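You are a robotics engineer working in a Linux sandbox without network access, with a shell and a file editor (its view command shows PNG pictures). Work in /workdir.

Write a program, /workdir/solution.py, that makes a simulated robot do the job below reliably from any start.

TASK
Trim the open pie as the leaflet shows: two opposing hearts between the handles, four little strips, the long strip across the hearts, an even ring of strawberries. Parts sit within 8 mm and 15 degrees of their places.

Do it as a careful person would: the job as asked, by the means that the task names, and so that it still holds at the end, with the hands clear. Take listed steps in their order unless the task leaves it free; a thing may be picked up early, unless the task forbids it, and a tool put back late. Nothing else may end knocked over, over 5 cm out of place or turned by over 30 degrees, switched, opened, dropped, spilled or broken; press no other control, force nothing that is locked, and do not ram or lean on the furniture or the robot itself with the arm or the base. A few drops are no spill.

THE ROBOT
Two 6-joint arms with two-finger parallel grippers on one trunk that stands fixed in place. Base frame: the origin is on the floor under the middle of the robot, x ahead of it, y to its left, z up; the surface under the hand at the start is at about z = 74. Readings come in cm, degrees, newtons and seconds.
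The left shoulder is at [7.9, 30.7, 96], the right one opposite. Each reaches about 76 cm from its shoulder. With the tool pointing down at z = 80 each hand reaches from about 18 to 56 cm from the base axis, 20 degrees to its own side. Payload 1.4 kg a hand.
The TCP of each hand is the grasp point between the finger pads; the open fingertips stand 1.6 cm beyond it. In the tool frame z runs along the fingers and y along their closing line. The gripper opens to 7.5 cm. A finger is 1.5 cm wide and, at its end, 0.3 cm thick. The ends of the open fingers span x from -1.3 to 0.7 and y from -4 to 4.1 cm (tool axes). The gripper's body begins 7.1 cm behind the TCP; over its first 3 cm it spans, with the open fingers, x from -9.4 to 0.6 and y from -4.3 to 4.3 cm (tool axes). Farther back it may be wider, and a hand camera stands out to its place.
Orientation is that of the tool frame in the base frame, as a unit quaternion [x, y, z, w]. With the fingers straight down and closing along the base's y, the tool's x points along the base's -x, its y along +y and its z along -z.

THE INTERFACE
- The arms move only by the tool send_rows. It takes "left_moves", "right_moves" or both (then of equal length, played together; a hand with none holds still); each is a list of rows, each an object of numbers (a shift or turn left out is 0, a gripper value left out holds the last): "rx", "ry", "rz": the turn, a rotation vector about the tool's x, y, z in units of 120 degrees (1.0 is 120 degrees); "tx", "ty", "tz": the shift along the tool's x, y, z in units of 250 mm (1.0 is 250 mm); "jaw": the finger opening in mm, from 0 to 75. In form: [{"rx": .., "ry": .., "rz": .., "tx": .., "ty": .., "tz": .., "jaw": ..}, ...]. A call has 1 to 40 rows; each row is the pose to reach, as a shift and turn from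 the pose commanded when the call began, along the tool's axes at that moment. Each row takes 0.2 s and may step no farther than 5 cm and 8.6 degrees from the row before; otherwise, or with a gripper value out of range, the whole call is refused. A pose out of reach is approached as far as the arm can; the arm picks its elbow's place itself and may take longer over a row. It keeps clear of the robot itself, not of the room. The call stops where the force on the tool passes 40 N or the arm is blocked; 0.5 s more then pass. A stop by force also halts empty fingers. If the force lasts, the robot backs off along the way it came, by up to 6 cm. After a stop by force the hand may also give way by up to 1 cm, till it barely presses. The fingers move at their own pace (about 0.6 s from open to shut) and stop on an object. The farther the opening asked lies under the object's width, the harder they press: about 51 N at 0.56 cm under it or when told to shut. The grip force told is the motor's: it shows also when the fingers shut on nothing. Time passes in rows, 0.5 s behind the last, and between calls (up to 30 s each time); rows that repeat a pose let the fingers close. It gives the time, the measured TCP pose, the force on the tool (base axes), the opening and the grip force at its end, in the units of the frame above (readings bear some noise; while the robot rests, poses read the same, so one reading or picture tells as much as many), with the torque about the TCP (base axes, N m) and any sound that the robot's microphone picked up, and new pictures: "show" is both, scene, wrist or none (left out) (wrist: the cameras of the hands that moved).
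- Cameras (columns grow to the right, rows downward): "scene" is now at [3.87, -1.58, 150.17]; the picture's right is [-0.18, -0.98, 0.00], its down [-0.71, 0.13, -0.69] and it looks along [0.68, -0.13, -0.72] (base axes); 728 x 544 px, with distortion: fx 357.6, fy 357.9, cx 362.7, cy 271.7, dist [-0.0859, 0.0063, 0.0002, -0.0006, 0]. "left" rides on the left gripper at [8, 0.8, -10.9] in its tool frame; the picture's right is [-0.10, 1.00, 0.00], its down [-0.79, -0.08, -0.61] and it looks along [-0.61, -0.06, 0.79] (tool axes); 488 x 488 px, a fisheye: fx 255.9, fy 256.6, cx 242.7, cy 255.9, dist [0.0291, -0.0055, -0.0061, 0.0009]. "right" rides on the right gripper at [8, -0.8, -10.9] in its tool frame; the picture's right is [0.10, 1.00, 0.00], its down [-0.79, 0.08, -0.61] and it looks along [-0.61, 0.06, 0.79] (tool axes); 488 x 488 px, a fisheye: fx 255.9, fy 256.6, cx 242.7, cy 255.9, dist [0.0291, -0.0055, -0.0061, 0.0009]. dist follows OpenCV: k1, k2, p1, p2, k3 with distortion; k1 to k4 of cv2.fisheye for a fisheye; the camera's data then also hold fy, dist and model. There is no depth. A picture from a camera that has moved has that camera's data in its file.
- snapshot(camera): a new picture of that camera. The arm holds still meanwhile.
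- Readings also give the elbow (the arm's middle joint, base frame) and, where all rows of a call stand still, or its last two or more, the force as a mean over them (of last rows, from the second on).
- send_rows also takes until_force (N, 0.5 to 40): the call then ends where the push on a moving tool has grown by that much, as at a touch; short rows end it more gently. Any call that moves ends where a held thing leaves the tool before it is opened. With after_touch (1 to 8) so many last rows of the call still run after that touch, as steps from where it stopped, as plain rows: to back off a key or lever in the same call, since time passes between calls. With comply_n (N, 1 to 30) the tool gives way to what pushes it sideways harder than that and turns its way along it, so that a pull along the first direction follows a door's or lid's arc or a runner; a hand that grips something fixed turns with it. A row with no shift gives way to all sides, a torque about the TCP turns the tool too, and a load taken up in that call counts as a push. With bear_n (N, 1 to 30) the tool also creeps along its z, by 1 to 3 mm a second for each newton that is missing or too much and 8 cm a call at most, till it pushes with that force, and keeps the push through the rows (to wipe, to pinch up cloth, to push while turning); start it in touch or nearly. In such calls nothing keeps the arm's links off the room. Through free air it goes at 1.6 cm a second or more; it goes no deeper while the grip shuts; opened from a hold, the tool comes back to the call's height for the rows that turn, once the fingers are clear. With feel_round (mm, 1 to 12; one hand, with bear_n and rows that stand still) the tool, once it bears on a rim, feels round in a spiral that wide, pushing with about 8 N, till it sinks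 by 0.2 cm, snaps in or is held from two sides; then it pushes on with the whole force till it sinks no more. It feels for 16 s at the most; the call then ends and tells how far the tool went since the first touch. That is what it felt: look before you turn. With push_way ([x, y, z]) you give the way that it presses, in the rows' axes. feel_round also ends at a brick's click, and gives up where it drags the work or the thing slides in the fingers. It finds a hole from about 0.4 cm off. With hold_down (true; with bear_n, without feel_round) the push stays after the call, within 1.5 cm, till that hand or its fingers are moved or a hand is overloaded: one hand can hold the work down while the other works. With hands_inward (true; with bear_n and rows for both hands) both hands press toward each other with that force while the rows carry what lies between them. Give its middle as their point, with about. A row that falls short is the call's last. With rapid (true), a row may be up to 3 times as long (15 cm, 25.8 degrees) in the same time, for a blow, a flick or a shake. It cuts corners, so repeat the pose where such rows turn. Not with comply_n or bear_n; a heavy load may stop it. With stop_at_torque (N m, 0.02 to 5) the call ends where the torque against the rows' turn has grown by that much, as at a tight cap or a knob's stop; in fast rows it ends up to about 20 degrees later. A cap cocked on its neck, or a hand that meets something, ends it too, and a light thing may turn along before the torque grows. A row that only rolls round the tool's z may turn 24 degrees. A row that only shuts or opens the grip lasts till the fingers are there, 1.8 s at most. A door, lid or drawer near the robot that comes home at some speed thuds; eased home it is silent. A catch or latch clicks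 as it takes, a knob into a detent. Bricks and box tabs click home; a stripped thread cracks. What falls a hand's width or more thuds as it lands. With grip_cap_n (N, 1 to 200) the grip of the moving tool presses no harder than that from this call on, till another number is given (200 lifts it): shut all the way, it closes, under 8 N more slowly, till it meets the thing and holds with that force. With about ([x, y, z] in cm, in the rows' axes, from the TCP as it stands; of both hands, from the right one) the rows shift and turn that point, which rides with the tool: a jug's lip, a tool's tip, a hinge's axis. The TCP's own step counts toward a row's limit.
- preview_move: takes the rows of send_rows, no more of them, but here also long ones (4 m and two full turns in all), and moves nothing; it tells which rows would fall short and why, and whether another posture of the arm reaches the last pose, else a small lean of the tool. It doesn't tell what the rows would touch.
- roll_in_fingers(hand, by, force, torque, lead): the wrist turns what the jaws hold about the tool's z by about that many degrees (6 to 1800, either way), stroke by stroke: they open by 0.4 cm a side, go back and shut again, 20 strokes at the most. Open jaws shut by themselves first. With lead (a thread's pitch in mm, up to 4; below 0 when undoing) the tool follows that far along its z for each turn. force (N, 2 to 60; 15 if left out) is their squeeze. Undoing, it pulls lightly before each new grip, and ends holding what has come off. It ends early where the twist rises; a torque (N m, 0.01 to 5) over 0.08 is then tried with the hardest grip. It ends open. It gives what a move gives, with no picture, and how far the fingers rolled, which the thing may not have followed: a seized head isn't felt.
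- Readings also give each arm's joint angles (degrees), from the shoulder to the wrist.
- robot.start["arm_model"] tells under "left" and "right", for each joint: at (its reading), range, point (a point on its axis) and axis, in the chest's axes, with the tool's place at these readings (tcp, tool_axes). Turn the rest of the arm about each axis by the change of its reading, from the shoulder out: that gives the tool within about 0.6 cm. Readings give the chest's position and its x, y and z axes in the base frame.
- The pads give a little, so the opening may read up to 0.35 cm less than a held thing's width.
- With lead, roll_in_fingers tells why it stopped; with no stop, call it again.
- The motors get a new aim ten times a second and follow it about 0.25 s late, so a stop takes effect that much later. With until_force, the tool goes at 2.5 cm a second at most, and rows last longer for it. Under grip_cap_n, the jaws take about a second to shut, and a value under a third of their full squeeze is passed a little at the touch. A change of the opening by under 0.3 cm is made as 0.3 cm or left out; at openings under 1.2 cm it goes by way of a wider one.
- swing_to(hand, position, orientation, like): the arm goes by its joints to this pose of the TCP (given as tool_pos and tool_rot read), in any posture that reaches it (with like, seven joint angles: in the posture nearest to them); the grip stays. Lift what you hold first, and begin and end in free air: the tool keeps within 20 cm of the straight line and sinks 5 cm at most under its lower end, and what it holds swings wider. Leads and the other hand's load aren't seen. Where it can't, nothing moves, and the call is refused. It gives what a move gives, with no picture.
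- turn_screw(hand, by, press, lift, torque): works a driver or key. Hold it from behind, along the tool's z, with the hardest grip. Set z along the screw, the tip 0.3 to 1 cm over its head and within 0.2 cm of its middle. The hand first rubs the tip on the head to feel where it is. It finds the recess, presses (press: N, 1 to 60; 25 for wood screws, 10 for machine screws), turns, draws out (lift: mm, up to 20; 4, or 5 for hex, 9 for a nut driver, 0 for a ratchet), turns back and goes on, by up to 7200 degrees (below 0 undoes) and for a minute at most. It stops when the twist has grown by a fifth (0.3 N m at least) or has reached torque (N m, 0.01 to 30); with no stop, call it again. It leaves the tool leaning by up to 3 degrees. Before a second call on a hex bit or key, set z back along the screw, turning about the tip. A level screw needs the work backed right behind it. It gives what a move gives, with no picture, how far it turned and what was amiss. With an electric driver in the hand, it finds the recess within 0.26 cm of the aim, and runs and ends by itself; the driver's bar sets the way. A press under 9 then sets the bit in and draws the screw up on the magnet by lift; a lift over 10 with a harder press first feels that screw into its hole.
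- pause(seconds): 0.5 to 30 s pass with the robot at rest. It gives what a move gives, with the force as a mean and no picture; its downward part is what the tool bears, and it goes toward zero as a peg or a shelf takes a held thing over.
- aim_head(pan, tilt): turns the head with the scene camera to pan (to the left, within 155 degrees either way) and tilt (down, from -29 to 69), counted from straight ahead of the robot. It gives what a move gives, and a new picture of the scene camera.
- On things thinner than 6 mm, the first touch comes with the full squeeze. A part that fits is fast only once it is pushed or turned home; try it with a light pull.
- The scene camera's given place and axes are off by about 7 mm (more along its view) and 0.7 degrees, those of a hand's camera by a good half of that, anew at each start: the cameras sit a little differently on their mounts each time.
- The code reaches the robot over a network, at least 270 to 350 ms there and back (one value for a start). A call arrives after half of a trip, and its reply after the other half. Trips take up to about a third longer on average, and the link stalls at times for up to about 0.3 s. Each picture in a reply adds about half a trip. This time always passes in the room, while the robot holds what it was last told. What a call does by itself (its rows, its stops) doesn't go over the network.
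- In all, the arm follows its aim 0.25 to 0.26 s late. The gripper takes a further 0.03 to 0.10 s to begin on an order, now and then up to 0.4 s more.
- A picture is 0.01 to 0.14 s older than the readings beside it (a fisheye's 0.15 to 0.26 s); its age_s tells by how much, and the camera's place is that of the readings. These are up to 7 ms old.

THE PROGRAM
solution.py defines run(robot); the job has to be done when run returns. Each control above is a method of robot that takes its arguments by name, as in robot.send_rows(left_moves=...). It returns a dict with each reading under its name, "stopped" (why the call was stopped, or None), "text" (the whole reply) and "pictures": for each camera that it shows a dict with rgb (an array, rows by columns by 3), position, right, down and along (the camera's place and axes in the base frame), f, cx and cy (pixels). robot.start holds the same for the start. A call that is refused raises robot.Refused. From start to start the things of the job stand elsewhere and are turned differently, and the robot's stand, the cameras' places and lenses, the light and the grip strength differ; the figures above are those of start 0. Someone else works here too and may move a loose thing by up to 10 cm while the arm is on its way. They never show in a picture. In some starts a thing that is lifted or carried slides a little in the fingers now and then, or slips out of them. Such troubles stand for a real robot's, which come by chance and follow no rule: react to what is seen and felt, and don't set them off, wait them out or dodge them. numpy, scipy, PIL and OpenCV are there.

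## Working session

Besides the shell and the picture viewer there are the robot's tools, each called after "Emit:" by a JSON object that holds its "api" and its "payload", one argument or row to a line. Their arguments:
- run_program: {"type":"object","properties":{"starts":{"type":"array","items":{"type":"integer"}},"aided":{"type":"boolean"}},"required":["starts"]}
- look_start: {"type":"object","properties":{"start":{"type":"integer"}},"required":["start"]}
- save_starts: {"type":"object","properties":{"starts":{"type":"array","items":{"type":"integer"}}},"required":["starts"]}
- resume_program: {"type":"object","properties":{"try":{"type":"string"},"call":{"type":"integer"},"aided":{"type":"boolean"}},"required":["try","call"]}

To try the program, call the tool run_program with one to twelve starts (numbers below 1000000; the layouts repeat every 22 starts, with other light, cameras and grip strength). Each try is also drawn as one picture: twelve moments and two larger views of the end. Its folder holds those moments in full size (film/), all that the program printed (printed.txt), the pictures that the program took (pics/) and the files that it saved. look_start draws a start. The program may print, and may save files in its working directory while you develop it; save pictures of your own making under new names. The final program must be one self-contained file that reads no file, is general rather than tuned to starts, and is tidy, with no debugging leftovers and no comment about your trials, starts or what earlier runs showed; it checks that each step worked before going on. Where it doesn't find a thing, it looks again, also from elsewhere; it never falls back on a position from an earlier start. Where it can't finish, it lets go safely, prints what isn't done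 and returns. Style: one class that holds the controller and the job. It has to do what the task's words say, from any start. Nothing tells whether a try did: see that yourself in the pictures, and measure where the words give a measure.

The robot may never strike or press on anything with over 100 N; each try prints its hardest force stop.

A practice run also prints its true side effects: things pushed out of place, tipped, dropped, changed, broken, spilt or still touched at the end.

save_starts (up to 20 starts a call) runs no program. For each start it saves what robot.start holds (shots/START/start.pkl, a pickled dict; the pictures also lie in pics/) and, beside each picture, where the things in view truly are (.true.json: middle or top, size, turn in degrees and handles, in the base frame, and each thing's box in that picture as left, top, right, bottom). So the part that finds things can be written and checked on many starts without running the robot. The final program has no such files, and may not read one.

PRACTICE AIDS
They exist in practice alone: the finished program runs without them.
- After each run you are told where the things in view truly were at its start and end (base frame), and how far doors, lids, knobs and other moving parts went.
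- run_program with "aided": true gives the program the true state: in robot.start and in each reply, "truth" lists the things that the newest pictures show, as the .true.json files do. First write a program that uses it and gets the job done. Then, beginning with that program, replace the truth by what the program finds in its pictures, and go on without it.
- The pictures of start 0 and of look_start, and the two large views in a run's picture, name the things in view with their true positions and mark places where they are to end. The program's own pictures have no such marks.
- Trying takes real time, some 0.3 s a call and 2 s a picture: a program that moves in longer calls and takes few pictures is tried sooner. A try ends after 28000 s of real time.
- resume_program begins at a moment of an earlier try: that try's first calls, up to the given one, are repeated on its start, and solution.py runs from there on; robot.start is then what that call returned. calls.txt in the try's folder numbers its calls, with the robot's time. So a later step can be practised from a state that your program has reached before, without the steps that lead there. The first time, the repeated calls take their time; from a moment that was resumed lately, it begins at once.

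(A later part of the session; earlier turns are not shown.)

```bash
cd /workdir && cat src/p1_head.py; cat tmp/r504.py; cat tmp/r504c.py
```

```text
"""Trim the pie: two hearts, four little strips, the long strip, then a ring of strawberries.

A pie that is out of easy reach is slid nearer by its handles, and slid back when it is trimmed.
The arms' readings are some degrees off, so one Kalman filter holds the errors of both arms and
of all cameras together with the poses of the things. It is fed with the things' outlines in every
picture. Lengths are in cm, angles in degrees, poses are 4 x 4 matrices in the base frame.
"""
import contextlib

import cv2
import numpy as np
from scipy import ndimage
from scipy.spatial.transform import Rotation

X, Y, Z = 0, 1, 2
HANDS = ("left", "right")
SIDE = {"left": 1, "right": -1}

# Heights in the room.
TABLE, BOARD, FILLING, CRUST, HANDLE, CLUTTER = 74.0, 74.8, 78.3, 79.3, 78.05, 90.0
PASTRY_THICKNESS, BOARD_SIZE = 0.8, np.array([24.0, 18.0])
BESIDE_HEARTS = 0.4  # this much of the long strip's outline can show when it lies across them
LYING_TILT, RIGHTING_LEAN = 106.0, 20.0

# The arm. Joints: swivel, shoulder, elbow, wrist pitch, wrist yaw, roll.
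ARM_BASE, SHOULDER, UPPER_ARM, FOREARM, WRIST = (6.0, 30.0, 96.02), 2.02, 26.39, 25.2, 7.42
WRIST_TO_TCP, ELBOW_KINK, STRAIGHTEST = np.array([4.39, 0.0, 16.6]), 13.72, 7.0
JOINT_LOW = np.array([-140.0, -85.0, 6.0, -71.0, -85.0, -115.0])
JOINT_HIGH = np.array([140.0, 115.0, 155.0, 99.0, 85.0, 115.0])
JOINT_COMFORT = np.array([10.0, 10.0, 45.0, 12.0, 20.0, 15.0])
FRICTION_LAG, BACKLASH = np.array([0.27, 0.8, 0.4, 0.27, 0.35, 0.32]), 0.18
STIFFNESS = np.array([1.35, 1.35, 1.35, 0.25, 0.17, 0.12])  # N m per degree
PLATFORM_EDGE, PLATFORM_ROOM = np.array([11.0, 82.0]), 8.0  # the robot's own front edge (x, z)
PARKED = np.array([62.0, 0.0, 88.0, 90.0, 0.0, 0.0])
STRETCHED = 24.0  # with the elbow straighter than this, friction can read as a force that stops the arm
ELBOW_BEND = np.array([0.0, -22.0, 30.0, -8.0, 0.0, 0.0])  # takes the hand up and back
ROW_KEYS, ROW_UNITS = ("tx", "ty", "tz", "rx", "ry", "rz"), np.array([25.0] * 3 + [120.0] * 3)
HEAD_AIMS = ((-10.0, 55.0), (-35.0, 50.0), (15.0, 55.0))
SLIDE_FORCE, HOVER, HOOK_GAP, RELAY_COST = 10.5, 5.0, 1.0, 3.0
# Where the shut fingers touch a handle to pull (-1) and to push (1) the pie: nearer to their tips, and deeper.
HOOK_TOUCH = {-1: np.array([[0.7, 0.0, -0.2], [0.7, 0.0, -0.7]]), 1: np.array([[-1.2, 0.0, 0.8], [-1.4, 0.0, 0.6]])}
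FAR = 69.5  # from this far out a standing berry is drawn nearer before it is taken
BERRY_DRIFT = 0.25  # how far a berry settles toward the hand, at most, when tilted fingers let it go
GAP, WIDER = 0.68, 0.61  # how much wider than a thing the fingers open, and more where there is room
JAW_STEP, NARROW = 0.3, 1.152  # the fingers' shortest move, and the opening under which they move by way of a wider one

# An arm's part of the filter's state, and how far each entry may be off at first.
OFFSET, LOCAL, STAND, MOUNT, SLACK = slice(0, 6), slice(6, 12), slice(12, 18), slice(18, 24), 24
LOCAL_SPREAD = np.array([0.1, 0.12, 0.12, 0.2, 0.25, 0.15])
ARM_SPREAD = np.r_[[2.2] * 6, LOCAL_SPREAD, 1, 1, 1, 0.7, 1, 0.3, [0.35] * 3, [0.45] * 3, 0.08]
HEAD_SPREAD = np.array([0.7, 0.7, 1.2, 0.7, 0.7, 0.7])
SEATED, SLID = (0.15, 0.06, 0.12, 1.0, 2.0, 1.5), (0.6, 0.1, 0.6, 4.0, 15.0, 4.0)  # a part in the fingers
RIDING = (0.06, 0.06, 0.03, 0.3, 0.3, 1.0)  # a part on the pie when that has moved

# The map of the table.
CELL, MAP_CORNER, MAP_SHAPE = 0.25, np.array([0.0, -105.0]), (440, 720)
MARGINS, LEAST_MARGINS = (0.25, 0.75, 1.5), (0.25, 0.75, 1.0)


def shift(by):
    by = np.asarray(by, float)
    pose = np.tile(np.eye(4), by.shape[:-1] + (1, 1))
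    pose[..., :3, 3] = by
    return pose


def turn(axis, angle):
    angle = np.radians(angle)
    pose = np.tile(np.eye(4), np.shape(angle) + (1, 1))
    a, b = (axis + 1) % 3, (axis + 2) % 3
    pose[..., a, a] = pose[..., b, b] = np.cos(angle)
    pose[..., b, a], pose[..., a, b] = np.sin(angle), -np.sin(angle)
    return pose


def rigid(six):
    """The pose for a shift and a rotation vector."""
    six = np.asarray(six, float)
    pose = shift(six[..., :3])
    pose[..., :3, :3] = Rotation.from_rotvec(six[..., 3:], degrees=True).as_matrix()
    return pose


def unrigid(pose):
    vector = Rotation.from_matrix(pose[..., :3, :3]).as_rotvec(degrees=True)
    return np.concatenate([pose[..., :3, 3], vector], -1)


def inverse(pose):
    return np.linalg.inv(pose)


def apply(pose, points):
    return points @ np.swapaxes(pose[..., :3, :3], -1, -2) + pose[..., None, :3, 3]


def length(vectors):
    return np.linalg.norm(vectors, axis=-1)


def unit(vectors):
    return vectors / (length(vectors)[..., None] + 1e-12)


def bearing(vectors):
    return np.degrees(np.arctan2(vectors[..., Y], vectors[..., X]))


def combinations(*values):
    return [grid.ravel() for grid in np.meshgrid(*values, indexing="ij")]


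def disc(radius):
    return cv2.getStructuringElement(cv2.MORPH_ELLIPSE, (2 * int(round(radius)) + 1,) * 2)


def fill_hull(image, pixels, value, rim=0):
    hull = cv2.convexHull(np.clip(np.round(pixels), -9999, 9999).astype(np.int32))
    cv2.fillConvexPoly(image, hull, value)
    if rim:
        cv2.polylines(image, [hull], True, value, 2 * rim)


def cells(points):
    """The map's (row, column) for points of the room."""
    index = np.round((np.asarray(points)[..., :2] - MAP_CORNER) / CELL).astype(int)
    return np.clip(index[..., 0], 0, MAP_SHAPE[0] - 1), np.clip(index[..., 1], 0, MAP_SHAPE[1] - 1)


def draw(image, points, value):
    fill_hull(image, (points[:, 1::-1] - MAP_CORNER[::-1]) / CELL, value)


def hand_turn(heading, tilt, roll=0.0):
    """Fingers down, then tipped forward along a heading, then rolled."""
    return turn(Z, heading) @ turn(Y, 180.0 - np.asarray(tilt)) @ turn(Z, roll)


def arm_base(hand):
    return np.array(ARM_BASE) * [1, SIDE[hand], 1]


def forward(q):
    """The tool's pose relative to the arm's base."""
    pose = turn(Z, q[..., 0]) @ shift([SHOULDER, 0, 0])
    for joint, link in ((1, UPPER_ARM), (2, FOREARM), (3, WRIST)):
        pose = pose @ turn(Y, q[..., joint]) @ shift([0, 0, link])
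    return pose @ turn(X, q[..., 4]) @ turn(Z, q[..., 5]) @ shift(WRIST_TO_TCP)


def backward(pose):
    """The joints for a pose relative to the arm's base; beyond its reach the arm is at its straightest."""
    wrist = pose[..., :3, 3] - pose[..., :3, :3] @ WRIST_TO_TCP
    swivel = bearing(wrist)
    rest = turn(Z, -swivel) @ pose
    pitch = np.arctan2(rest[..., 0, 2], rest[..., 2, 2]) % (2 * np.pi)
    yaw = -np.arcsin(np.clip(rest[..., 1, 2], -1, 1))
    roll = np.arctan2(rest[..., 1, 0], rest[..., 1, 1])
    out = length(wrist[..., :2]) - SHOULDER - WRIST * np.sin(pitch)
    up = wrist[..., Z] - WRIST * np.cos(pitch)
    cosine = (out ** 2 + up ** 2 - UPPER_ARM ** 2 - FOREARM ** 2) / (2 * UPPER_ARM * FOREARM)
    elbow = np.maximum(np.arccos(np.clip(cosine, -1, 1)), np.radians(STRAIGHTEST))
    lift = np.arctan2(out, up) - np.arctan2(FOREARM * np.sin(elbow), UPPER_ARM + FOREARM * np.cos(elbow))
    return np.degrees(np.stack([np.radians(swivel), lift, elbow, pitch - lift - elbow, yaw, roll], -1))


def prism(outline, low, high):
    return np.vstack([np.c_[outline, np.full(len(outline), z)] for z in (low, high)])


def slab(long, wide):
    return prism(np.array([[1, 1], [-1, 1], [-1, -1], [1, -1]]) * [long / 2, wide / 2], -0.4, 0.4)


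def circle(radius, count=24):
    angle = np.arange(count) * 2 * np.pi / count
    return np.c_[radius * np.cos(angle), radius * np.sin(angle)]


def revolved(profile, count=24):
    return np.vstack([np.c_[circle(radius, count), np.full(count, z)] for z, radius in profile])


def heart_shape():
    angle = np.radians(np.linspace(-47, 90, 10))
    lobe = np.c_[1.2 + 1.3 * np.cos(angle), 0.8 + 1.3 * np.sin(angle)]
    return prism(np.vstack([lobe, lobe * [-1, 1], [[0, -2.1]]]), -0.4, 0.4)


def loft(sections, gap):
    """Points on the sides of a body given by its sections (z, x from, x to, y from, y to)."""
    sections, points = np.array(sections, float), []
    for z in np.linspace(sections[0, 0], sections[-1, 0], int(np.ptp(sections[:, 0]) / gap) + 2):
        x0, x1, y0, y1 = (np.interp(z, sections[:, 0], sections[:, k]) for k in range(1, 5))
        xs, ys = (np.linspace(a, b, int((b - a) / gap) + 2) for a, b in ((x0, x1), (y0, y1)))
        points += [(x, y, z) for x in xs for y in ys if x in (x0, x1) or y in (y0, y1)]
    return np.array(points)


# Shapes about their middles (the pie: about its foot, handles along x).
SHAPES = {
    "heart": heart_shape(),
    "little strip": slab(3.6, 1.4),
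    "long strip": slab(11.6, 1.1),
    "berry": revolved([(-1.7, 1.03), (-1.3, 1.28), (-0.6, 1.36), (0.65, 1.07), (1.3, 0.68), (1.7, 0.28)]),
    "pie": revolved([(0.0, 11.0), (4.2, 13.15), (4.9, 13.0), (5.3, 12.3)], 36),
}
HALF_HANDLE = np.array([[12.5, 3.55], [14.9, 2.95], [15.5, 2.6], [15.8, 1.9]])
HANDLE_SHAPE = prism(np.vstack([HALF_HANDLE, HALF_HANDLE * [1, -1]]), HANDLE - TABLE - 0.45, HANDLE - TABLE)
HANDLE_SHAPES = (HANDLE_SHAPE, HANDLE_SHAPE * [-1, 1, 1])
CRUST_RINGS = np.array([np.c_[circle(radius + crimp * np.sin(np.arange(96) * np.pi / 2), 96), np.full(96, z)]
                        for radius, crimp, z in ((11.04, 0.135, 4.2), (11.03, 0.07, 4.7), (11.63, 0.0, 5.3))])

# The hand in the tool frame; a finger's y counts outward from its pad.
FINGER_END = loft([(-1.4, -3.4, 0.7, 0, 1.08), (1.6, -0.4, 0.7, 0, 0.3)], 0.7)
FINGER_ROOT = loft([(-5.6, -10.5, 0.7, 0, 2.7), (-3.8, -6.0, 0.7, 0, 2.1), (-1.4, -3.4, 0.7, 0, 1.3)], 1.8)
PALM = loft([(-9.5, -10.5, 0.7, -4.6, 4.6), (-5.6, -10.5, 0.7, -4.6, 4.6)], 2.4)
MOTOR = loft([(-15.0, -7.5, -1.4, -3.1, 3.1), (-9.5, -7.5, -1.4, -3.1, 3.1)], 4.0)
CAMERA_BOX = np.array([(x, y, z) for y in (-1.2, 0.0, 1.2)
                       for x, z in ((9.2, -10.3), (10.7, -12.2), (7.3, -11.8), (8.8, -13.7))])
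HAND_CORNERS = np.array([[10.0, 0.0, -12.0], [-10.5, 4.6, -7.5], [-10.5, -4.6, -7.5]])

# The leaflet: what goes where on the pie (along the handles, across them, turn), in its order.
DESIGN = (
    [("heart", -2.9, 0.0, 0.0), ("heart", 2.9, 0.0, 180.0)]
    + [("little strip", 2.75 * u, 4.87 * v, -29.0 * u * v) for u in (-1, 1) for v in (-1, 1)]
    + [("long strip", 0.0, 0.0, 0.0)]
    + [("berry", u, v, 0.0) for u, v in circle(9.0, 10)]
)
AIMED_MISS, LAST_LEEWAY = (0.5, 8.5), 1.5  # in cm and degrees; with the leeway still within what is asked
RING = [index for index, (kind, *_) in enumerate(DESIGN) if kind == "berry"]
SYMMETRY = {"heart": 360.0, "little strip": 180.0, "long strip": 180.0, "berry": 15.0, "pie": 180.0}

# Where pastry can be pinched: x, y, the hand's heading, the width between the pads, and a cost.
PINCHES = {
    "heart": [(-0.64 * side, 0.2, 43.0 * side + about, 4.3, 0.0) for side in (1, -1) for about in (0, 180)]
    + [(0.0, 0.8, heading, 5.0, 0.5) for heading in (90, 270)],
    "little strip": [(0.0, 0.0, 0.0, 1.4, 0.7), (0.0, 0.0, 90.0, 3.6, 0.0)],
    "long strip": [(0.0, 0.0, 0.0, 1.1, 0.0)],
}
# Where a berry can be pinched: height on its axis, how far along the fingers, the width, and a cost.
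BERRY_PINCHES = ((-0.6, 1.0, 2.79, 0.0), (-0.2, 1.15, 2.78, 0.6), (0.2, 1.4, 2.76, 1.5))


class Record:
    def __init__(self, **fields):
        self.__dict__.update(fields)


class Trouble(Exception):
    """A step could not be done."""


def fingers(shape, jaw):
    return [(shape + [0, jaw / 2, 0]) * [1, side, 1] for side in (1, -1)]


def hand_points(jaw):
    """Points on the fingers' ends, and on the rest of the hand."""
    return np.vstack(fingers(FINGER_END, jaw)), np.vstack([*fingers(FINGER_ROOT, jaw), PALM, MOTOR, CAMERA_BOX])


def clearance(points, heights):
    return np.min(points[..., Z] - heights[cells(points)], -1)


def raised(pose, by):
    return shift([0.0, 0.0, by]) @ pose


def backed(tool, by):
    """A tool pose drawn back: straight up, but along the fingers too where one of them is above the other."""
    slant = 8.0 * np.maximum(abs(tool[..., Z, Y, None]) - 0.1, 0.0)
    return shift(by * unit([0.0, 0.0, 1.0] - slant * tool[..., :3, Z])) @ tool


def alike(kind, poses):
    """All the poses in which a thing is as good as in the given ones, along a new axis."""
    lying = kind == "berry" and poses[..., Z, Z].max() < 0.8
    return poses[..., None, :, :] @ turn(Z, np.arange(0, 360, 360 if lying else SYMMETRY[kind]))


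def resting_pose(kind, spot, floor, yaw, lean=0.0):
    """The pose of a thing that touches the floor under a spot, leaning over toward its yaw."""
    height = -apply(turn(Y, lean), SHAPES[kind])[:, Z].min()
    return shift([spot[X], spot[Y], floor + height]) @ turn(Z, yaw) @ turn(Y, lean)


def holds_for(kind, lying):
    """The ways to hold a thing: the tool's pose in the thing's frame, the open and shut jaw, and a cost."""
    ways = []
    for tilt in np.arange(-38, 72, 4):
        for x, y, heading, width, cost in PINCHES.get(kind, ()):
            tool = shift([x, y, 0.0]) @ hand_turn(heading, tilt) @ shift([-0.2, 0.0, -1.3])
            ways.append((raised(tool, -0.11 - apply(tool, FINGER_END * [1, 0, 1])[:, Z].min()), width, cost))
        for height, depth, width, cost in BERRY_PINCHES[:(2 if lying else 3) * (kind == "berry")]:
            rolls = (0, -22, 22) if tilt > 52 else (0,)
            turns = [(turn(Y, -LYING_TILT * lying) @ hand_turn(heading, tilt, roll), abs(roll) / 20)
                     for roll in rolls for heading in (0, 180)[:1 + lying]]
            ways += [(shift([0.0, 0.0, height]) @ pose @ shift([-0.15, 0.0, -depth]), width, cost + more)
                     for pose, more in turns]
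    return [Record(tool=tool, width=width, jaw=width + GAP, cost=cost) for tool, width, cost in ways]


def rough_holds(lying):
    """Holds on a berry from any side, also with the hand rolled over to reach far. It may turn in these."""
    level, holds = turn(Y, LYING_TILT * lying), []
    shape, belly = apply(level, SHAPES["berry"]), apply(level, np.array([[0.0, 0.0, -0.3]]))[0]
    slants = [(tilt + abs(roll) / 3, roll) for roll in np.r_[-45:-15:5, 20:50:5] for tilt in (42, 44, 46, 48)]
    for heading in np.arange(0, 360 if lying else 1, 15):
        for tilt, roll in slants + [(tilt, 0) for tilt in range(-20, 60, 12)]:
            tool = shift(belly) @ hand_turn(heading, tilt, roll) @ shift([-0.15, 0.0, -1.25])
            across = apply(inverse(tool), shape)[:, Y]
            tool, width = tool @ shift([0.0, (across.min() + across.max()) / 2, 0.0]), np.ptp(across)
            jaw = width + GAP + 0.3 * (roll == 0)
            lift = max(shape[:, Z].min() + 0.03 - apply(tool, hand_points(jaw)[0])[:, Z].min(), 0.0)
            upward = tool[Z, :3] * [1, 0, 1]
            holds.append(Record(tool=inverse(level) @ tool @ shift(lift * upward / (upward @ upward)),
                                width=width + 0.07, jaw=jaw, cost=3.0 * lift + (roll / 25) ** 2 + 2 * (width - 2.7)))
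    return holds


def project(lens, points):
    """Pixels for points in the camera's frame."""
    k = lens["dist"]
    if lens["model"] == "fisheye":
        radius = length(points[:, :2]) + 1e-9
        angle = np.minimum(np.arctan2(radius, points[:, Z]), 1.6)
        flat = points[:, :2] * (angle * np.polyval([*k[3::-1], 1], angle ** 2) / radius)[:, None]
    else:
        x, y = np.clip(points[:, :2] / np.maximum(points[:, 2:], 1e-3), -1.6, 1.6).T
        square = x * x + y * y
        gain = np.polyval([k[4], k[1], k[0], 1], square)
        flat = np.c_[x * gain + 2 * k[2] * x * y + k[3] * (square + 2 * x * x),
                     y * gain + 2 * k[3] * x * y + k[2] * (square + 2 * y * y)]
    return flat * [lens["f"], lens["fy"]] + [lens["cx"], lens["cy"]]


def rays(lens, pixels):
    """Unit rays in the camera's frame for pixels."""
    k = np.asarray(lens["dist"], float)
    flat = (np.asarray(pixels, float) - [lens["cx"], lens["cy"]]) / [lens["f"], lens["fy"]]
    if lens["model"] != "fisheye":
        return unit(np.c_[cv2.undistortPoints(flat[:, None], np.eye(3), k)[:, 0], np.ones(len(flat))])
    angle = radius = length(flat)
    for _ in range(5):
        angle = radius / np.polyval([*k[3::-1], 1], np.minimum(angle, 1.6) ** 2)
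    return np.c_[unit(flat) * np.sin(angle)[:, None], np.cos(angle)]


def sample(image, pixels, outside=0.0):
    pixels = pixels.astype(np.float32).reshape(len(pixels), -1, 2)
    return cv2.remap(image, pixels[..., 0], pixels[..., 1], cv2.INTER_LINEAR, borderValue=outside)


def outline(shape, eye, count):
    """Points along a convex shape's outline as seen from eye, and the outward normals there."""
    sight = shape - eye
    along = unit(sight.mean(0))
    across = unit(np.cross(along, [0.31, 0.83, 0.47]))
    flat = np.c_[sight @ across, sight @ np.cross(along, across)] / np.maximum(sight @ along, 1e-3)[:, None]
    ring = cv2.convexHull(flat.astype(np.float32), returnPoints=False).ravel()
    ring = np.r_[ring, ring[0]]
    run = np.r_[0, np.cumsum(length(np.diff(flat[ring], axis=0)))]
    at = (np.arange(count) + 0.5) * run[-1] / count
    points = np.stack([np.interp(at, run, shape[ring, k]) for k in range(3)], -1)
    edge = np.searchsorted(run, at)
    normals = unit(np.cross(shape[ring[edge]] - shape[ring[edge - 1]], points - eye))
    return points, normals * np.sign(np.sum(normals * (points - shape.mean(0)), 1))[:, None]


def filling_outline(eye):
    """Where the filling ends in a picture: at the crust's foot, or behind its shoulder or its crest."""
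    normals = unit(np.cross(np.cross(CRUST_RINGS, [0, 0, 1.0]), CRUST_RINGS - eye))
    normals *= np.sign(np.sum(normals[..., :2] * CRUST_RINGS[..., :2], -1))[..., None]
    at = np.digitize(-normals[1, :, Z], [0.0, 0.7]), np.arange(CRUST_RINGS.shape[1])
    return CRUST_RINGS[at], normals[at]


def handles_outline(eye):
    """The handles' outlines as far as they show beside the crust."""
    points, normals = np.concatenate([outline(handle, eye, 48) for handle in HANDLE_SHAPES], 1)
    at_crust = points + (eye - points) * ((5.0 - points[:, Z]) / (eye[Z] - points[:, Z]))[:, None]
    shown = (length(points[:, :2]) > 14.2) & (length(at_crust[:, :2]) > 13.4)
    return points[shown], normals[shown]


def opened(mask, radius):
    """The part of a mask on the map in which a disc of this radius can move."""
    return cv2.morphologyEx(mask.astype(np.uint8), cv2.MORPH_OPEN, disc(radius / CELL)) > 0


def patches_of(mask, radius):
    """The sizeable patches of an opened mask, the largest first."""
    labels, _ = ndimage.label(opened(mask, radius))
    areas = np.bincount(labels.ravel())[1:] * CELL ** 2
    return [labels == 1 + k for k in np.argsort(-areas) if areas[k] > 70.0]


def find_board(field):
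    """The corners of the board whose rim shows best in a field that is laid over the map."""
    slopes = np.array(np.gradient(cv2.GaussianBlur(field, (0, 0), 1.0)))
    slopes /= np.maximum(np.hypot(*slopes), 0.25)

    def match(yaw):
        board, corners = np.zeros((131, 131), np.float32), cv2.boxPoints(((65, 65), tuple(BOARD_SIZE / CELL), yaw))
        fill_hull(board, corners, 1)
        score = sum(cv2.filter2D(slope, -1, rim) for slope, rim in zip(slopes, np.gradient(board)))
        return score.max(), corners - 65 + np.unravel_index(np.argmax(score), score.shape)[::-1]

    return max(map(match, np.arange(0.0, 180.0, 3.0)), key=lambda found: found[0])[1]


def find_edges(fields, pixels, normals, reach):
    """How far along each normal a field steps down, and whether one does. The first field that does counts."""
    steps = np.arange(-np.ceil(reach) - 3, np.ceil(reach) + 3.1, 0.5)
    lines, steps = pixels[:, None] + steps[:, None] * normals[:, None], steps[1:-1]
    offsets, found = np.zeros(len(pixels)), np.zeros(len(pixels), bool)
    for field in fields:
        drop = -8 * ndimage.gaussian_filter1d(sample(field, lines), 2.0, axis=1, order=1, mode="nearest")
        before, here, after = drop[:, :-2], drop[:, 1:-1], drop[:, 2:]
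        peak = (here >= before) & (here > after) & (here > 0.35) & (abs(steps) <= reach)
        best = np.argmax(peak * np.minimum(here, 1.0) * np.exp(-(steps / reach) ** 2), 1)
        at = np.arange(len(best)), best
        fine = 0.25 * (before[at] - after[at]) / np.minimum(before[at] - 2 * here[at] + after[at], -1e-6)
        offsets, found = np.where(found, offsets, steps[best] + np.clip(fine, -0.3, 0.3)), found | peak[at]
    return offsets, found
import sys; sys.path.insert(0,'/workdir/dev')
from replay import *
c=fresh(504); P=[p for p in pics('067_start504') if p[0]>0]
ims=[]
for n,cam,f in P[:26]:
    if n==3: c.map_table(view_of(c,cam,f))
    v=study(c,n,cam,f)
    if n==3: ims.append(overlay(c,v,2)[300:900,200:1300]); print(c.tint)
    if cam=='scene' and 3<n<20: c.map_table(v)
for t in (c.pie,*c.parts): print(name(c,t),t.lost,None if t.origin is None else (c.position(t).round(1),round(c.yaw(t))))
cv2.imwrite('tmp/o.png',np.clip(grid(ims+[mapim(c)],1),0,255).astype(np.uint8)[:1050,:,::-1])
import sys; sys.path.insert(0,'/workdir/dev')
from replay import *
c=fresh(504); n,cam,f=[p for p in pics('067_start504') if p[0]>0][0]
c.map_table(view_of(c,cam,f)); v=study(c,n,cam,f,True)
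mask=(np.maximum(v.fields['cream'],v.fields['glare'])>.55).astype(np.uint8)
mask=cv2.morphologyEx(cv2.morphologyEx(mask,cv2.MORPH_OPEN,disc(1)),cv2.MORPH_CLOSE,disc(1))
print(c.candidates(v,'long strip'))
g=c.best_guess(v,c.parts[6],np.array([45.3,7.3,75.2])); print(g.misfit,g.guess)
sl=np.s_[270:380,165:310]
ims=[v.lens['rgb'][sl].astype(float)]+[np.dstack([x[sl]]*3)*255. for x in (v.fields['glare'],v.fields['pale'],mask)]
cv2.imwrite('tmp/o.png',cv2.resize(np.clip(grid(ims,4),0,255).astype(np.uint8)[:,:,::-1],None,fx=3,fy=3,interpolation=0))
```

```bash
cd /workdir && cat src/p5_job.py
```

```text
    # ---- Handling the parts ----

    def pick(self, move):
        """Take a thing in the planned hold, steering by the hand's camera, which has to see it on the way down."""
        hand, thing, hold, looks = move.hand, move.thing, move.hold, self.looks

        def target():
            unconfirmed = thing.seen <= looks < self.looks - 1
            thing.lost |= unconfirmed and thing.setbacks < 2 and not self.is_lying(thing)
            pose = max(alike(thing.kind, self.pose(thing)), key=lambda pose: np.sum(pose[:3, :3] * move.start[:3, :3]))
            change = unrigid(inverse(move.start) @ pose)
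            if thing.lost or length(change[:3]) > 1.5 or length(change[3:]) > 20:
                raise Trouble(f"a {thing.kind} is not where it was")
            return pose @ hold.tool

        def cost(jaw, margins=MARGINS):
            return self.pose_costs(hand, target()[None], jaw, self.heights([thing], margins=margins))[0]

        self.make_way_for(hand)
        jaw = hold.jaw + WIDER * (cost(hold.jaw + WIDER) < cost(hold.jaw) + 0.5)
        self.hover(hand, target(), jaw=jaw)
        if not np.isfinite(cost(jaw - 0.3, LEAST_MARGINS)):
            raise Trouble(f"there is no room to take a {thing.kind} this way")
        self.come_down(hand, target, 2.5 if thing.kind == "berry" else 1.5)
        if not self.pinch(hand, hold):
            self.suppose(thing, self.pose(thing), [0.5, 0.5, 0.05, 0.3, 0.3, 10.0])
            thing.lost = True
            self.set_jaw(hand, jaw)
            raise Trouble(f"the fingers did not get a {thing.kind} properly")
        seat = rigid(unrigid(inverse(self.tool_pose(hand)) @ target()) * [1, 0, 1, 0, 1, 0]) @ inverse(hold.tool)
        squashed = apply(seat, SHAPES[thing.kind]) * [1, min(self.jaw(hand) / hold.width, 1), 1]
        self.arms[hand].held = Record(thing=thing, hold=hold, seat=seat, shape=apply(inverse(seat), squashed),
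                                      source=target() @ inverse(hold.tool))
        self.suppose(thing, seat, SEATED, hand)
        thing.place, thing.patience, thing.unlikely = None, 0, 0.0
        self.rise(hand, look=True)

    def check_grip(self, hand):
        held = self.arms[hand].held
        if held.thing.seen < self.looks and not self.feels_grip(hand, 0.25):
            self.let_go(hand, spread=(1.5, 30.0))
            held.thing.lost = True
            raise Trouble(f"a {held.thing.kind} slipped out of the fingers")

    def let_go(self, hand, spread=(0.3, 5.0)):
        held = self.arms[hand].held
        pose, self.arms[hand].held = self.pose(held.thing), None
        self.suppose_resting(held.thing, pose[:3, 3], self.yaw(held.thing, pose),
                             held.thing.kind == "berry" and pose[Z, Z] < 0.8, spread)
        self.set_jaw(hand, held.hold.jaw)

    def put(self, hand, goal):
        """Set the held thing down in a pose, steering by the hand's camera. A pose on the pie rides with it."""
        held, pie, on_pie, looks = self.arms[hand].held, self.pose(self.pie), self.on_pie(goal[:3, 3]), self.looks

        def target():
            self.check_grip(hand)
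            confirmed = max(thing.seen for thing in (self.pie, *filter(self.is_on_pie, self.resting())))
            self.pie.lost |= on_pie and confirmed <= looks < self.looks - 1
            wanted = self.pose(self.pie) @ inverse(pie) @ goal if on_pie else goal
            if on_pie and (self.pie.lost or length(wanted[:3, 3] - goal[:3, 3]) > 2.0):
                raise Trouble("the pie is not where it was")
            if clearance(apply(wanted, 0.7 * SHAPES[held.thing.kind]), self.heights()[0]) < -0.2:
                raise Trouble(f"there is no room to put down a {held.thing.kind}")
            tool, seat = wanted @ held.hold.tool, self.local_pose(held.thing)
            if held.thing.kind == "berry":
                wanted = shift(BERRY_DRIFT * tool[:3, Z] * [1, 1, 0]) @ wanted
            else:
                tool = turn(Z, -unrigid(tool @ seat @ inverse(wanted))[3 + Z]) @ tool
            return raised(shift(wanted[:3, 3] - (tool @ seat)[:3, 3]) @ tool, 0.05)

        self.hover(hand, target())
        self.come_down(hand, target, 1.2)
        self.let_go(hand)
        self.rise(hand, look=True)

    def put_away(self, hand):
        """Set the held thing down on the easiest free spot, or else where it came from."""
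        held = self.arms[hand].held
        leans = (0.0, RIGHTING_LEAN, LYING_TILT) if held.thing.kind == "berry" else (0.0,)
        poses = np.vstack([self.free_spots(held.thing, lean).reshape(-1, 4, 4) for lean in leans] + [held.source[None]])
        costs = self.pose_costs(hand, poses @ held.hold.tool, held.hold.jaw, self.heights())
        costs += self.spot_costs(held.thing, poses[:, :3, 3])
        costs[-1] = 100.0
        self.put(hand, poses[np.argmin(costs)])

    def put_below(self, hand):
        """Set the held thing down on whatever is under it."""
        thing, tool = self.arms[hand].held.thing, self.tool_pose(hand)
        points = np.vstack([apply(tool, np.vstack(hand_points(self.jaw(hand)))), self.corners(thing)])
        try:
            self.reach(hand, raised(tool, 0.2 - clearance(points, self.heights()[0])))
        finally:
            self.let_go(hand, spread=(1.5, 30.0))

    def recover(self, hand):
        """After trouble: get the hand up and empty."""
        for put_down in (self.put_away, self.put_away, self.put_below, None):
            try:
                if not self.arms[hand].in_step and self.joints(hand)[2] < STRETCHED:
                    self.swing(hand, self.joints(hand) + ELBOW_BEND)
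                if self.arms[hand].held:
                    self.check_grip(hand)
                tips = apply(self.tool_pose(hand), hand_points(self.jaw(hand))[0])
                if clearance(tips, self.heights()[0]) < HOVER / 2:
                    self.rise(hand, look=True)
                if not self.arms[hand].held:
                    return
                put_down(hand)
            except (Trouble, self.robot.Refused) as trouble:
                print("Trouble:", trouble)

    def draw_nearer(self, move):
        """Slide a berry toward the robot under a light touch; the soft arm gives way by what it is sent too low."""
        hand, berry, start = move.hand, move.thing, self.position(move.thing)

        def target():
            if berry.lost or length(self.position(berry) - start) > 1.5:
                raise Trouble("a berry is not where it was")
            return shift(self.position(berry)) @ move.tool

        self.make_way_for(hand)
        self.hover(hand, target(), jaw=3.0)
        self.reach(hand, raised(target(), 2.0), look=True)
        self.reach(hand, raised(target(), 0.7), jaw=0.0)
        pressed = raised(target(), -1.8)
        self.reach(hand, pressed)
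        self.suppose_resting(berry, start + 0.7 * move.way[:3, 3], self.yaw(berry), self.is_lying(berry))
        berry.lost = True
        self.send({hand: self.line(hand, move.way @ pressed)}, pace=0.2)
        self.reach(hand, raised(self.tool_pose(hand), 3.0))
        self.rise(hand, look=True, jaw=4.0)
        if berry.lost or length(self.position(berry) - start) < 1.0:
            raise Trouble("a berry did not come nearer")

    def attempt(self, step, *arguments, **options):
        """Do a step, and tell whether it worked. If not, the hands end up empty and clear."""
        try:
            step(*arguments, **options)
        except (Trouble, self.robot.Refused) as trouble:
            print("Trouble:", trouble)
            for hand in HANDS:
                self.recover(hand)
            return False
        return True

    def carry_out(self, move):
        if move.hold is None:
            worked = self.attempt(self.draw_nearer, move)
        else:
            worked = self.attempt(self.pick, move) and self.attempt(self.put, move.hand, move.goal)
        move.thing.setbacks += not worked

    # ---- Sliding the pie ----

    def pie_frame(self):
        """The pie's pose with y along its handles and x away from the robot. Distances count along this x."""
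        return max(self.pose(self.pie) @ turn(Z, np.array([90.0, 270.0])), key=lambda pose: pose[X, X])

    def hooks(self, distance):
        """Poses in the pie's frame in which the shut fingers stand by the handles, to slide it by a distance."""
        frame, way, hooks = self.pie_frame(), np.sign(distance), {}
        maps = self.heights(without=[part for part in self.parts if not self.is_on_pie(part)])
        steepest = 54.0 if min(self.reaches(frame[:3, 3])) < 51 else 66.0
        inward, tilt, deep = combinations(np.arange(0.0, 50.0, 8.0), np.arange(38.0, steepest, 3.0), [0, 1])
        along = frame @ shift(np.linspace(0.0, 1.0, 5)[:, None, None] * [distance + way * HOOK_GAP, 0, 0])
        body, boards = hand_points(0.0)[1], cv2.dilate(self.ground, disc(MARGINS[1] / CELL))
        for hand in HANDS:
            tools = (shift([-way * (3.05 + HOOK_GAP), SIDE[hand] * (14.4 - 0.1 * way), HANDLE - TABLE - 0.2])
                     @ hand_turn(-SIDE[hand] * inward, tilt) @ shift(-HOOK_TOUCH[way][deep]))
            costs = sum(self.awkwardness(hand, raised(along[[0, -1]] @ tools, above)).sum(0) for above in (0.0, HOVER))
            room = np.minimum(clearance(apply(frame @ tools, body), maps[0]),
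                              clearance(apply(along @ tools, body), boards).min(0) - 0.3)
            costs += np.where(room < -0.15, np.inf, (inward / 30) ** 2 - 3 * deep + np.maximum(tilt - 53, 0) / 2)
            if not np.isfinite(costs.min()):
                return None
            hooks[hand] = tools[np.argmin(costs)]
        return hooks

    def is_on_pie(self, part):
        return part.origin is not None and self.on_pie(self.position(part))

    def swept(self, distance, hooks):
        """The points that the pie, and the hands that slide it, pass through."""
        pie = [revolved([(0.0, 11.2), (1.6, 12.1), (3.2, 12.9)], 90), apply(turn(Z, 90), np.vstack(HANDLE_SHAPES))]
        hands = [apply(hook, np.vstack(hand_points(0.0))) for hook in hooks.values()]
        along = self.pie_frame() @ shift(np.linspace(0.2, 1.0, 30)[:, None] * [distance, 0, 0])
        return np.vstack([*apply(along, np.vstack(pie + hands)), apply(self.pie_frame(), np.vstack(hands))])

    def in_the_way(self, distance, hooks):
        swept = self.swept(distance, hooks)
        return [part for part in self.resting() if not part.lost and not self.is_on_pie(part)
                and clearance(swept, self.heights(only=[part])[1]) < 0.3]

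    def slide_pie(self, distance):
        """Pull or push the pie with a finger at each handle."""
        hooks, way = self.hooks(distance), np.sign(distance)
        self.park()
        for hand in HANDS:
            self.hover(hand, self.pie_frame() @ hooks[hand], jaw=3.0)
            self.set_jaw(hand, 0.0)
        if self.pie.lost or self.in_the_way(distance, hooks):
            raise Trouble("the pie's way is not clear")
        for hand in HANDS:
            self.come_down(hand, lambda: self.pie_frame() @ hooks[hand], 3.0)
        frame, before = self.pie_frame(), self.pose(self.pie)
        self.home = before[:3, 3] if self.home is None else self.home
        try:
            self.drag(frame, hooks, way, abs(distance) + HOOK_GAP)
        finally:
            done = max(way * self.hook_shifts(frame, hooks)[X].mean() - HOOK_GAP, 0.0)
            self.suppose(self.pie, shift(way * done * frame[:3, X]) @ before, [1.0, 1.0, 0.02, 0.02, 0.02, 5.0])
            self.take_along(before)
            for clear in ([0.0, 0.0, 0.0], -way * HOOK_GAP * frame[:3, X], [0.0, 0.0, HOVER]):
                self.send({hand: self.line(hand, shift(clear) @ self.tool_pose(hand)) for hand in HANDS}, pace=0.5)

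    def hook_shifts(self, frame, hooks):
        """How far the hands are from their hooks: ahead, to the left, and up."""
        return np.transpose([(inverse(frame) @ self.tool_pose(hand) - hooks[hand])[:3, 3] for hand in HANDS])

    def drag(self, frame, hooks, way, distance):
        """Go in short steps, each with just the force that it takes, but stop before a finger leaves its handle."""
        forces, sideways, got, step, stalls = np.zeros(2), np.zeros(2), np.zeros(2), HOOK_GAP, 0
        start = shifts = self.hook_shifts(frame, hooks)
        while got.mean() < distance - 0.5 and stalls < 3 and abs(shifts - start)[Y:].max() < 0.95:
            aims = np.minimum(0.7 * got + 0.3 * got.mean() + step, distance)
            paths = {hand: self.line(hand, frame @ shift([way * aim, 0, 0]) @ hooks[hand])
                     for hand, aim in zip(HANDS, aims)}
            inward = 0.3 * (way > 0) * forces * [-SIDE[hand] for hand in HANDS]
            pushes = np.c_[way * forces, sideways + inward, -2.0 * np.maximum(shifts[Z] - 0.5, 0)] @ frame[:3, :3].T
            self.send(paths, pace=0.25, pushes=dict(zip(HANDS, pushes)))
            shifts = self.hook_shifts(frame, hooks)
            progress, got = np.mean(way * shifts[X] - got), way * shifts[X]
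            stalls = (stalls + 1) * (progress < 0.3 and forces.max() == SLIDE_FORCE)
            forces = np.clip(forces + np.clip(3.0 * (aims - got), -1.5, 2.0), 0.0, SLIDE_FORCE)
            sideways = np.clip(sideways - 1.2 * shifts[Y], -2.0, 2.0)
            step = np.clip(2.0 * progress, 0.8, 2.0)

    def way_to_work(self):
        """How far the pie should come so that both hands can work all over it, as far as the boards allow."""
        frame = self.pie_frame()
        boards = cv2.dilate(self.ground, disc(1.2 / CELL))
        for pull in np.arange(28.0):
            middle, further = apply(frame, np.array([[-pull, 0, 0], [-pull - 1, 0, 0]]))
            front = further[:2] + circle(11.0, 72)[20:53]
            if max(self.reaches(middle)) < 52 or further[X] < 41 or boards[cells(front)].max() > TABLE + 0.1:
                break
        return -pull if pull > 3 else 0.0

    def way_home(self):
        """How far the pie should go to stand where it stood, or a little short of that."""
        push = 0.0 if self.home is None else apply(inverse(self.pie_frame()), self.home[None])[0, X]
        return push - 1.0 if push > 3.0 else 0.0

    def clear_way(self, wanted):
        """Move aside what stands in the pie's way. Gives how far it can then be slid."""
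        for _ in range(12):
            self.keep_track()
            whole = 0.0 if self.pie.lost else wanted()
            distance = next((part for part in (whole, np.clip(whole, -5.0, 5.0)) if part and self.hooks(part)), 0.0)
            if not distance:
                break
            hooks, lane = self.hooks(distance), np.zeros(MAP_SHAPE, np.uint8)
            draw(lane, self.swept(distance, hooks), 1)
            self.reserved, blockers = lane > 0, self.in_the_way(distance, hooks)
            if not blockers:
                return distance
            move = self.move_aside(blockers)
            if move is None:
                break
            self.carry_out(move)
        return 0.0

    def move_pie(self, wanted):
        """Slide the pie in as many goes as it takes; wanted tells what is left of the way."""
        for _ in range(6):
            distance = self.clear_way(wanted)
            if not distance:
                break
            self.attempt(self.slide_pie, distance)
            self.pie.lost = True
            self.survey(*HEAD_AIMS[0])
        self.reserved[:] = False

    # ---- The job ----

    def goals(self, index):
        """The poses that are right for a place of the design."""
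        kind, along, across, yaw = DESIGN[index]
        pie = self.pose(self.pie)
        floor = FILLING + PASTRY_THICKNESS * (kind == "long strip")
        return alike(kind, resting_pose(kind, (pie @ [along, across, 0, 1])[:2], floor, bearing(pie[:3, X]) + yaw))

    def miss(self, part, index):
        """How far a part is from a place: in cm, and in degrees."""
        errors = unrigid(inverse(self.goals(index)) @ self.pose(part))
        angle = 90.0 * self.is_lying(part) if part.kind == "berry" else length(errors[:, 3:]).min()
        return length(errors[0, :3]), angle

    def open_places(self, leeway=1.12):
        """Match the parts that lie right with their places, and give the places that are left, in their order.

        A part that has been found right once has some leeway, as has one that gives trouble.
        """
        for part in self.resting():
            slack, part.place = max(1.0 if part.place is None else leeway, 1.3 * (part.setbacks > 3)), None
            for index in (index for index, (kind, *_) in enumerate(DESIGN) if kind == part.kind and not part.lost):
                distance, angle = self.miss(part, index)
                if distance < AIMED_MISS[0] * slack and angle < AIMED_MISS[1] * slack:
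                    part.place = index
        places = set(range(len(DESIGN))) - {part.place for part in self.parts}
        kinds = [kind for kind, *_ in DESIGN]
        return sorted(places, key=lambda index: (kinds.index(kinds[index]), -self.goals(index)[0, X, 3]))

    def next_move(self, places):
        """The move that best serves the first of the open places, or another of its kind."""
        kind = DESIGN[places[0]][0]
        loose = [part for part in self.resting() if part.place is None and not part.lost]
        parts = [part for part in loose if part.kind == kind]
        strays = [part for part in loose if self.is_on_pie(part)]
        if any(part.kind != kind for part in strays):
            return self.move_aside(strays)
        parts = strays or parts
        far = [part for part in parts if kind == "berry" and min(self.reaches(self.position(part))) > FAR]
        standing = [part for part in parts if not self.is_lying(part) and part not in far]
        places = [index for index in places if DESIGN[index][0] == kind]
        if strays:
            places.sort(key=lambda index: self.miss(strays[0], index)[0])
        for leans in ([0.0], [-10.0, 10.0]) if kind.endswith("strip") else ([0.0],):
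            for index in places[:3] if standing else ():
                goals = (self.goals(index)[:, None] @ turn(X, np.array(leans))).reshape(-1, 4, 4)
                move = self.best_move(standing, lambda part: raised(goals, leans[-1] / 100))
                if move:
                    return move
        lying = [part for part in parts if self.is_lying(part)]
        move = self.best_move(lying, lambda part: self.free_spots(part, RIGHTING_LEAN)[:, 0])
        for berry in () if move else far:
            if berry.setbacks % 4 < 3 and not self.is_lying(berry):
                move = move or self.plan_stroke(berry)
        if move is None:
            neighbours = [other for other in loose if other not in parts
                          and any(length(self.position(other) - self.position(part)) < 8 for part in parts)]
            move = self.move_aside([part for part in parts + neighbours if part.setbacks < 8])
            for berry in parts if kind == "berry" and not strays else ():
                move = move or berry.setbacks < 8 and self.plan_stroke(berry)
            if move:
                move.thing.setbacks += 1
        return move

    def trim(self):
        """Fill the open places one by one, until a last look finds them all filled."""
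        checked, searches = False, 0
        for _ in range(70):
            self.keep_track()
            places = self.open_places()
            move = self.next_move(places) if places and not self.pie.lost else None
            if move:
                self.carry_out(move)
                checked = False
            elif not places and not checked:
                self.inspect()
                checked = True
            elif places and searches < 4:
                stuck = [part for part in self.resting() if part.kind == DESIGN[places[0]][0] and part.place is None]
                self.look_closely(stuck)
                self.unclutter(stuck)
                self.search()
                searches += 1
            else:
                break

    def inspect(self):
        middle = self.position(self.pie) + [0, 0, FILLING - TABLE]
        for twist in (-30.0, 30.0):
            self.look_at(self.nearer_hand(middle), middle, twist)
        self.look_closely([part for part in self.resting() if part.unlikely > 0.5], twists=(-40.0, 40.0))

    def work(self):
        """Bring the pie near, trim it, and put it back."""
        if self.open_places(LAST_LEEWAY):
            self.move_pie(self.way_to_work)
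            self.trim()
        self.move_pie(self.way_home)
        self.inspect()

    def run(self):
        ready, left = any(self.attempt(self.get_bearings, *aim) for aim in HEAD_AIMS), range(len(DESIGN))
        for _ in range(3 * ready):
            worked, left = self.attempt(self.work), self.open_places(LAST_LEEWAY)
            if worked and not left:
                break
        self.attempt(self.park)
        print("Not done: " + ", ".join(DESIGN[index][0] for index in left) if left else "The pie is trimmed.")


def run(robot):
    PieTrimmer(robot).run()
```

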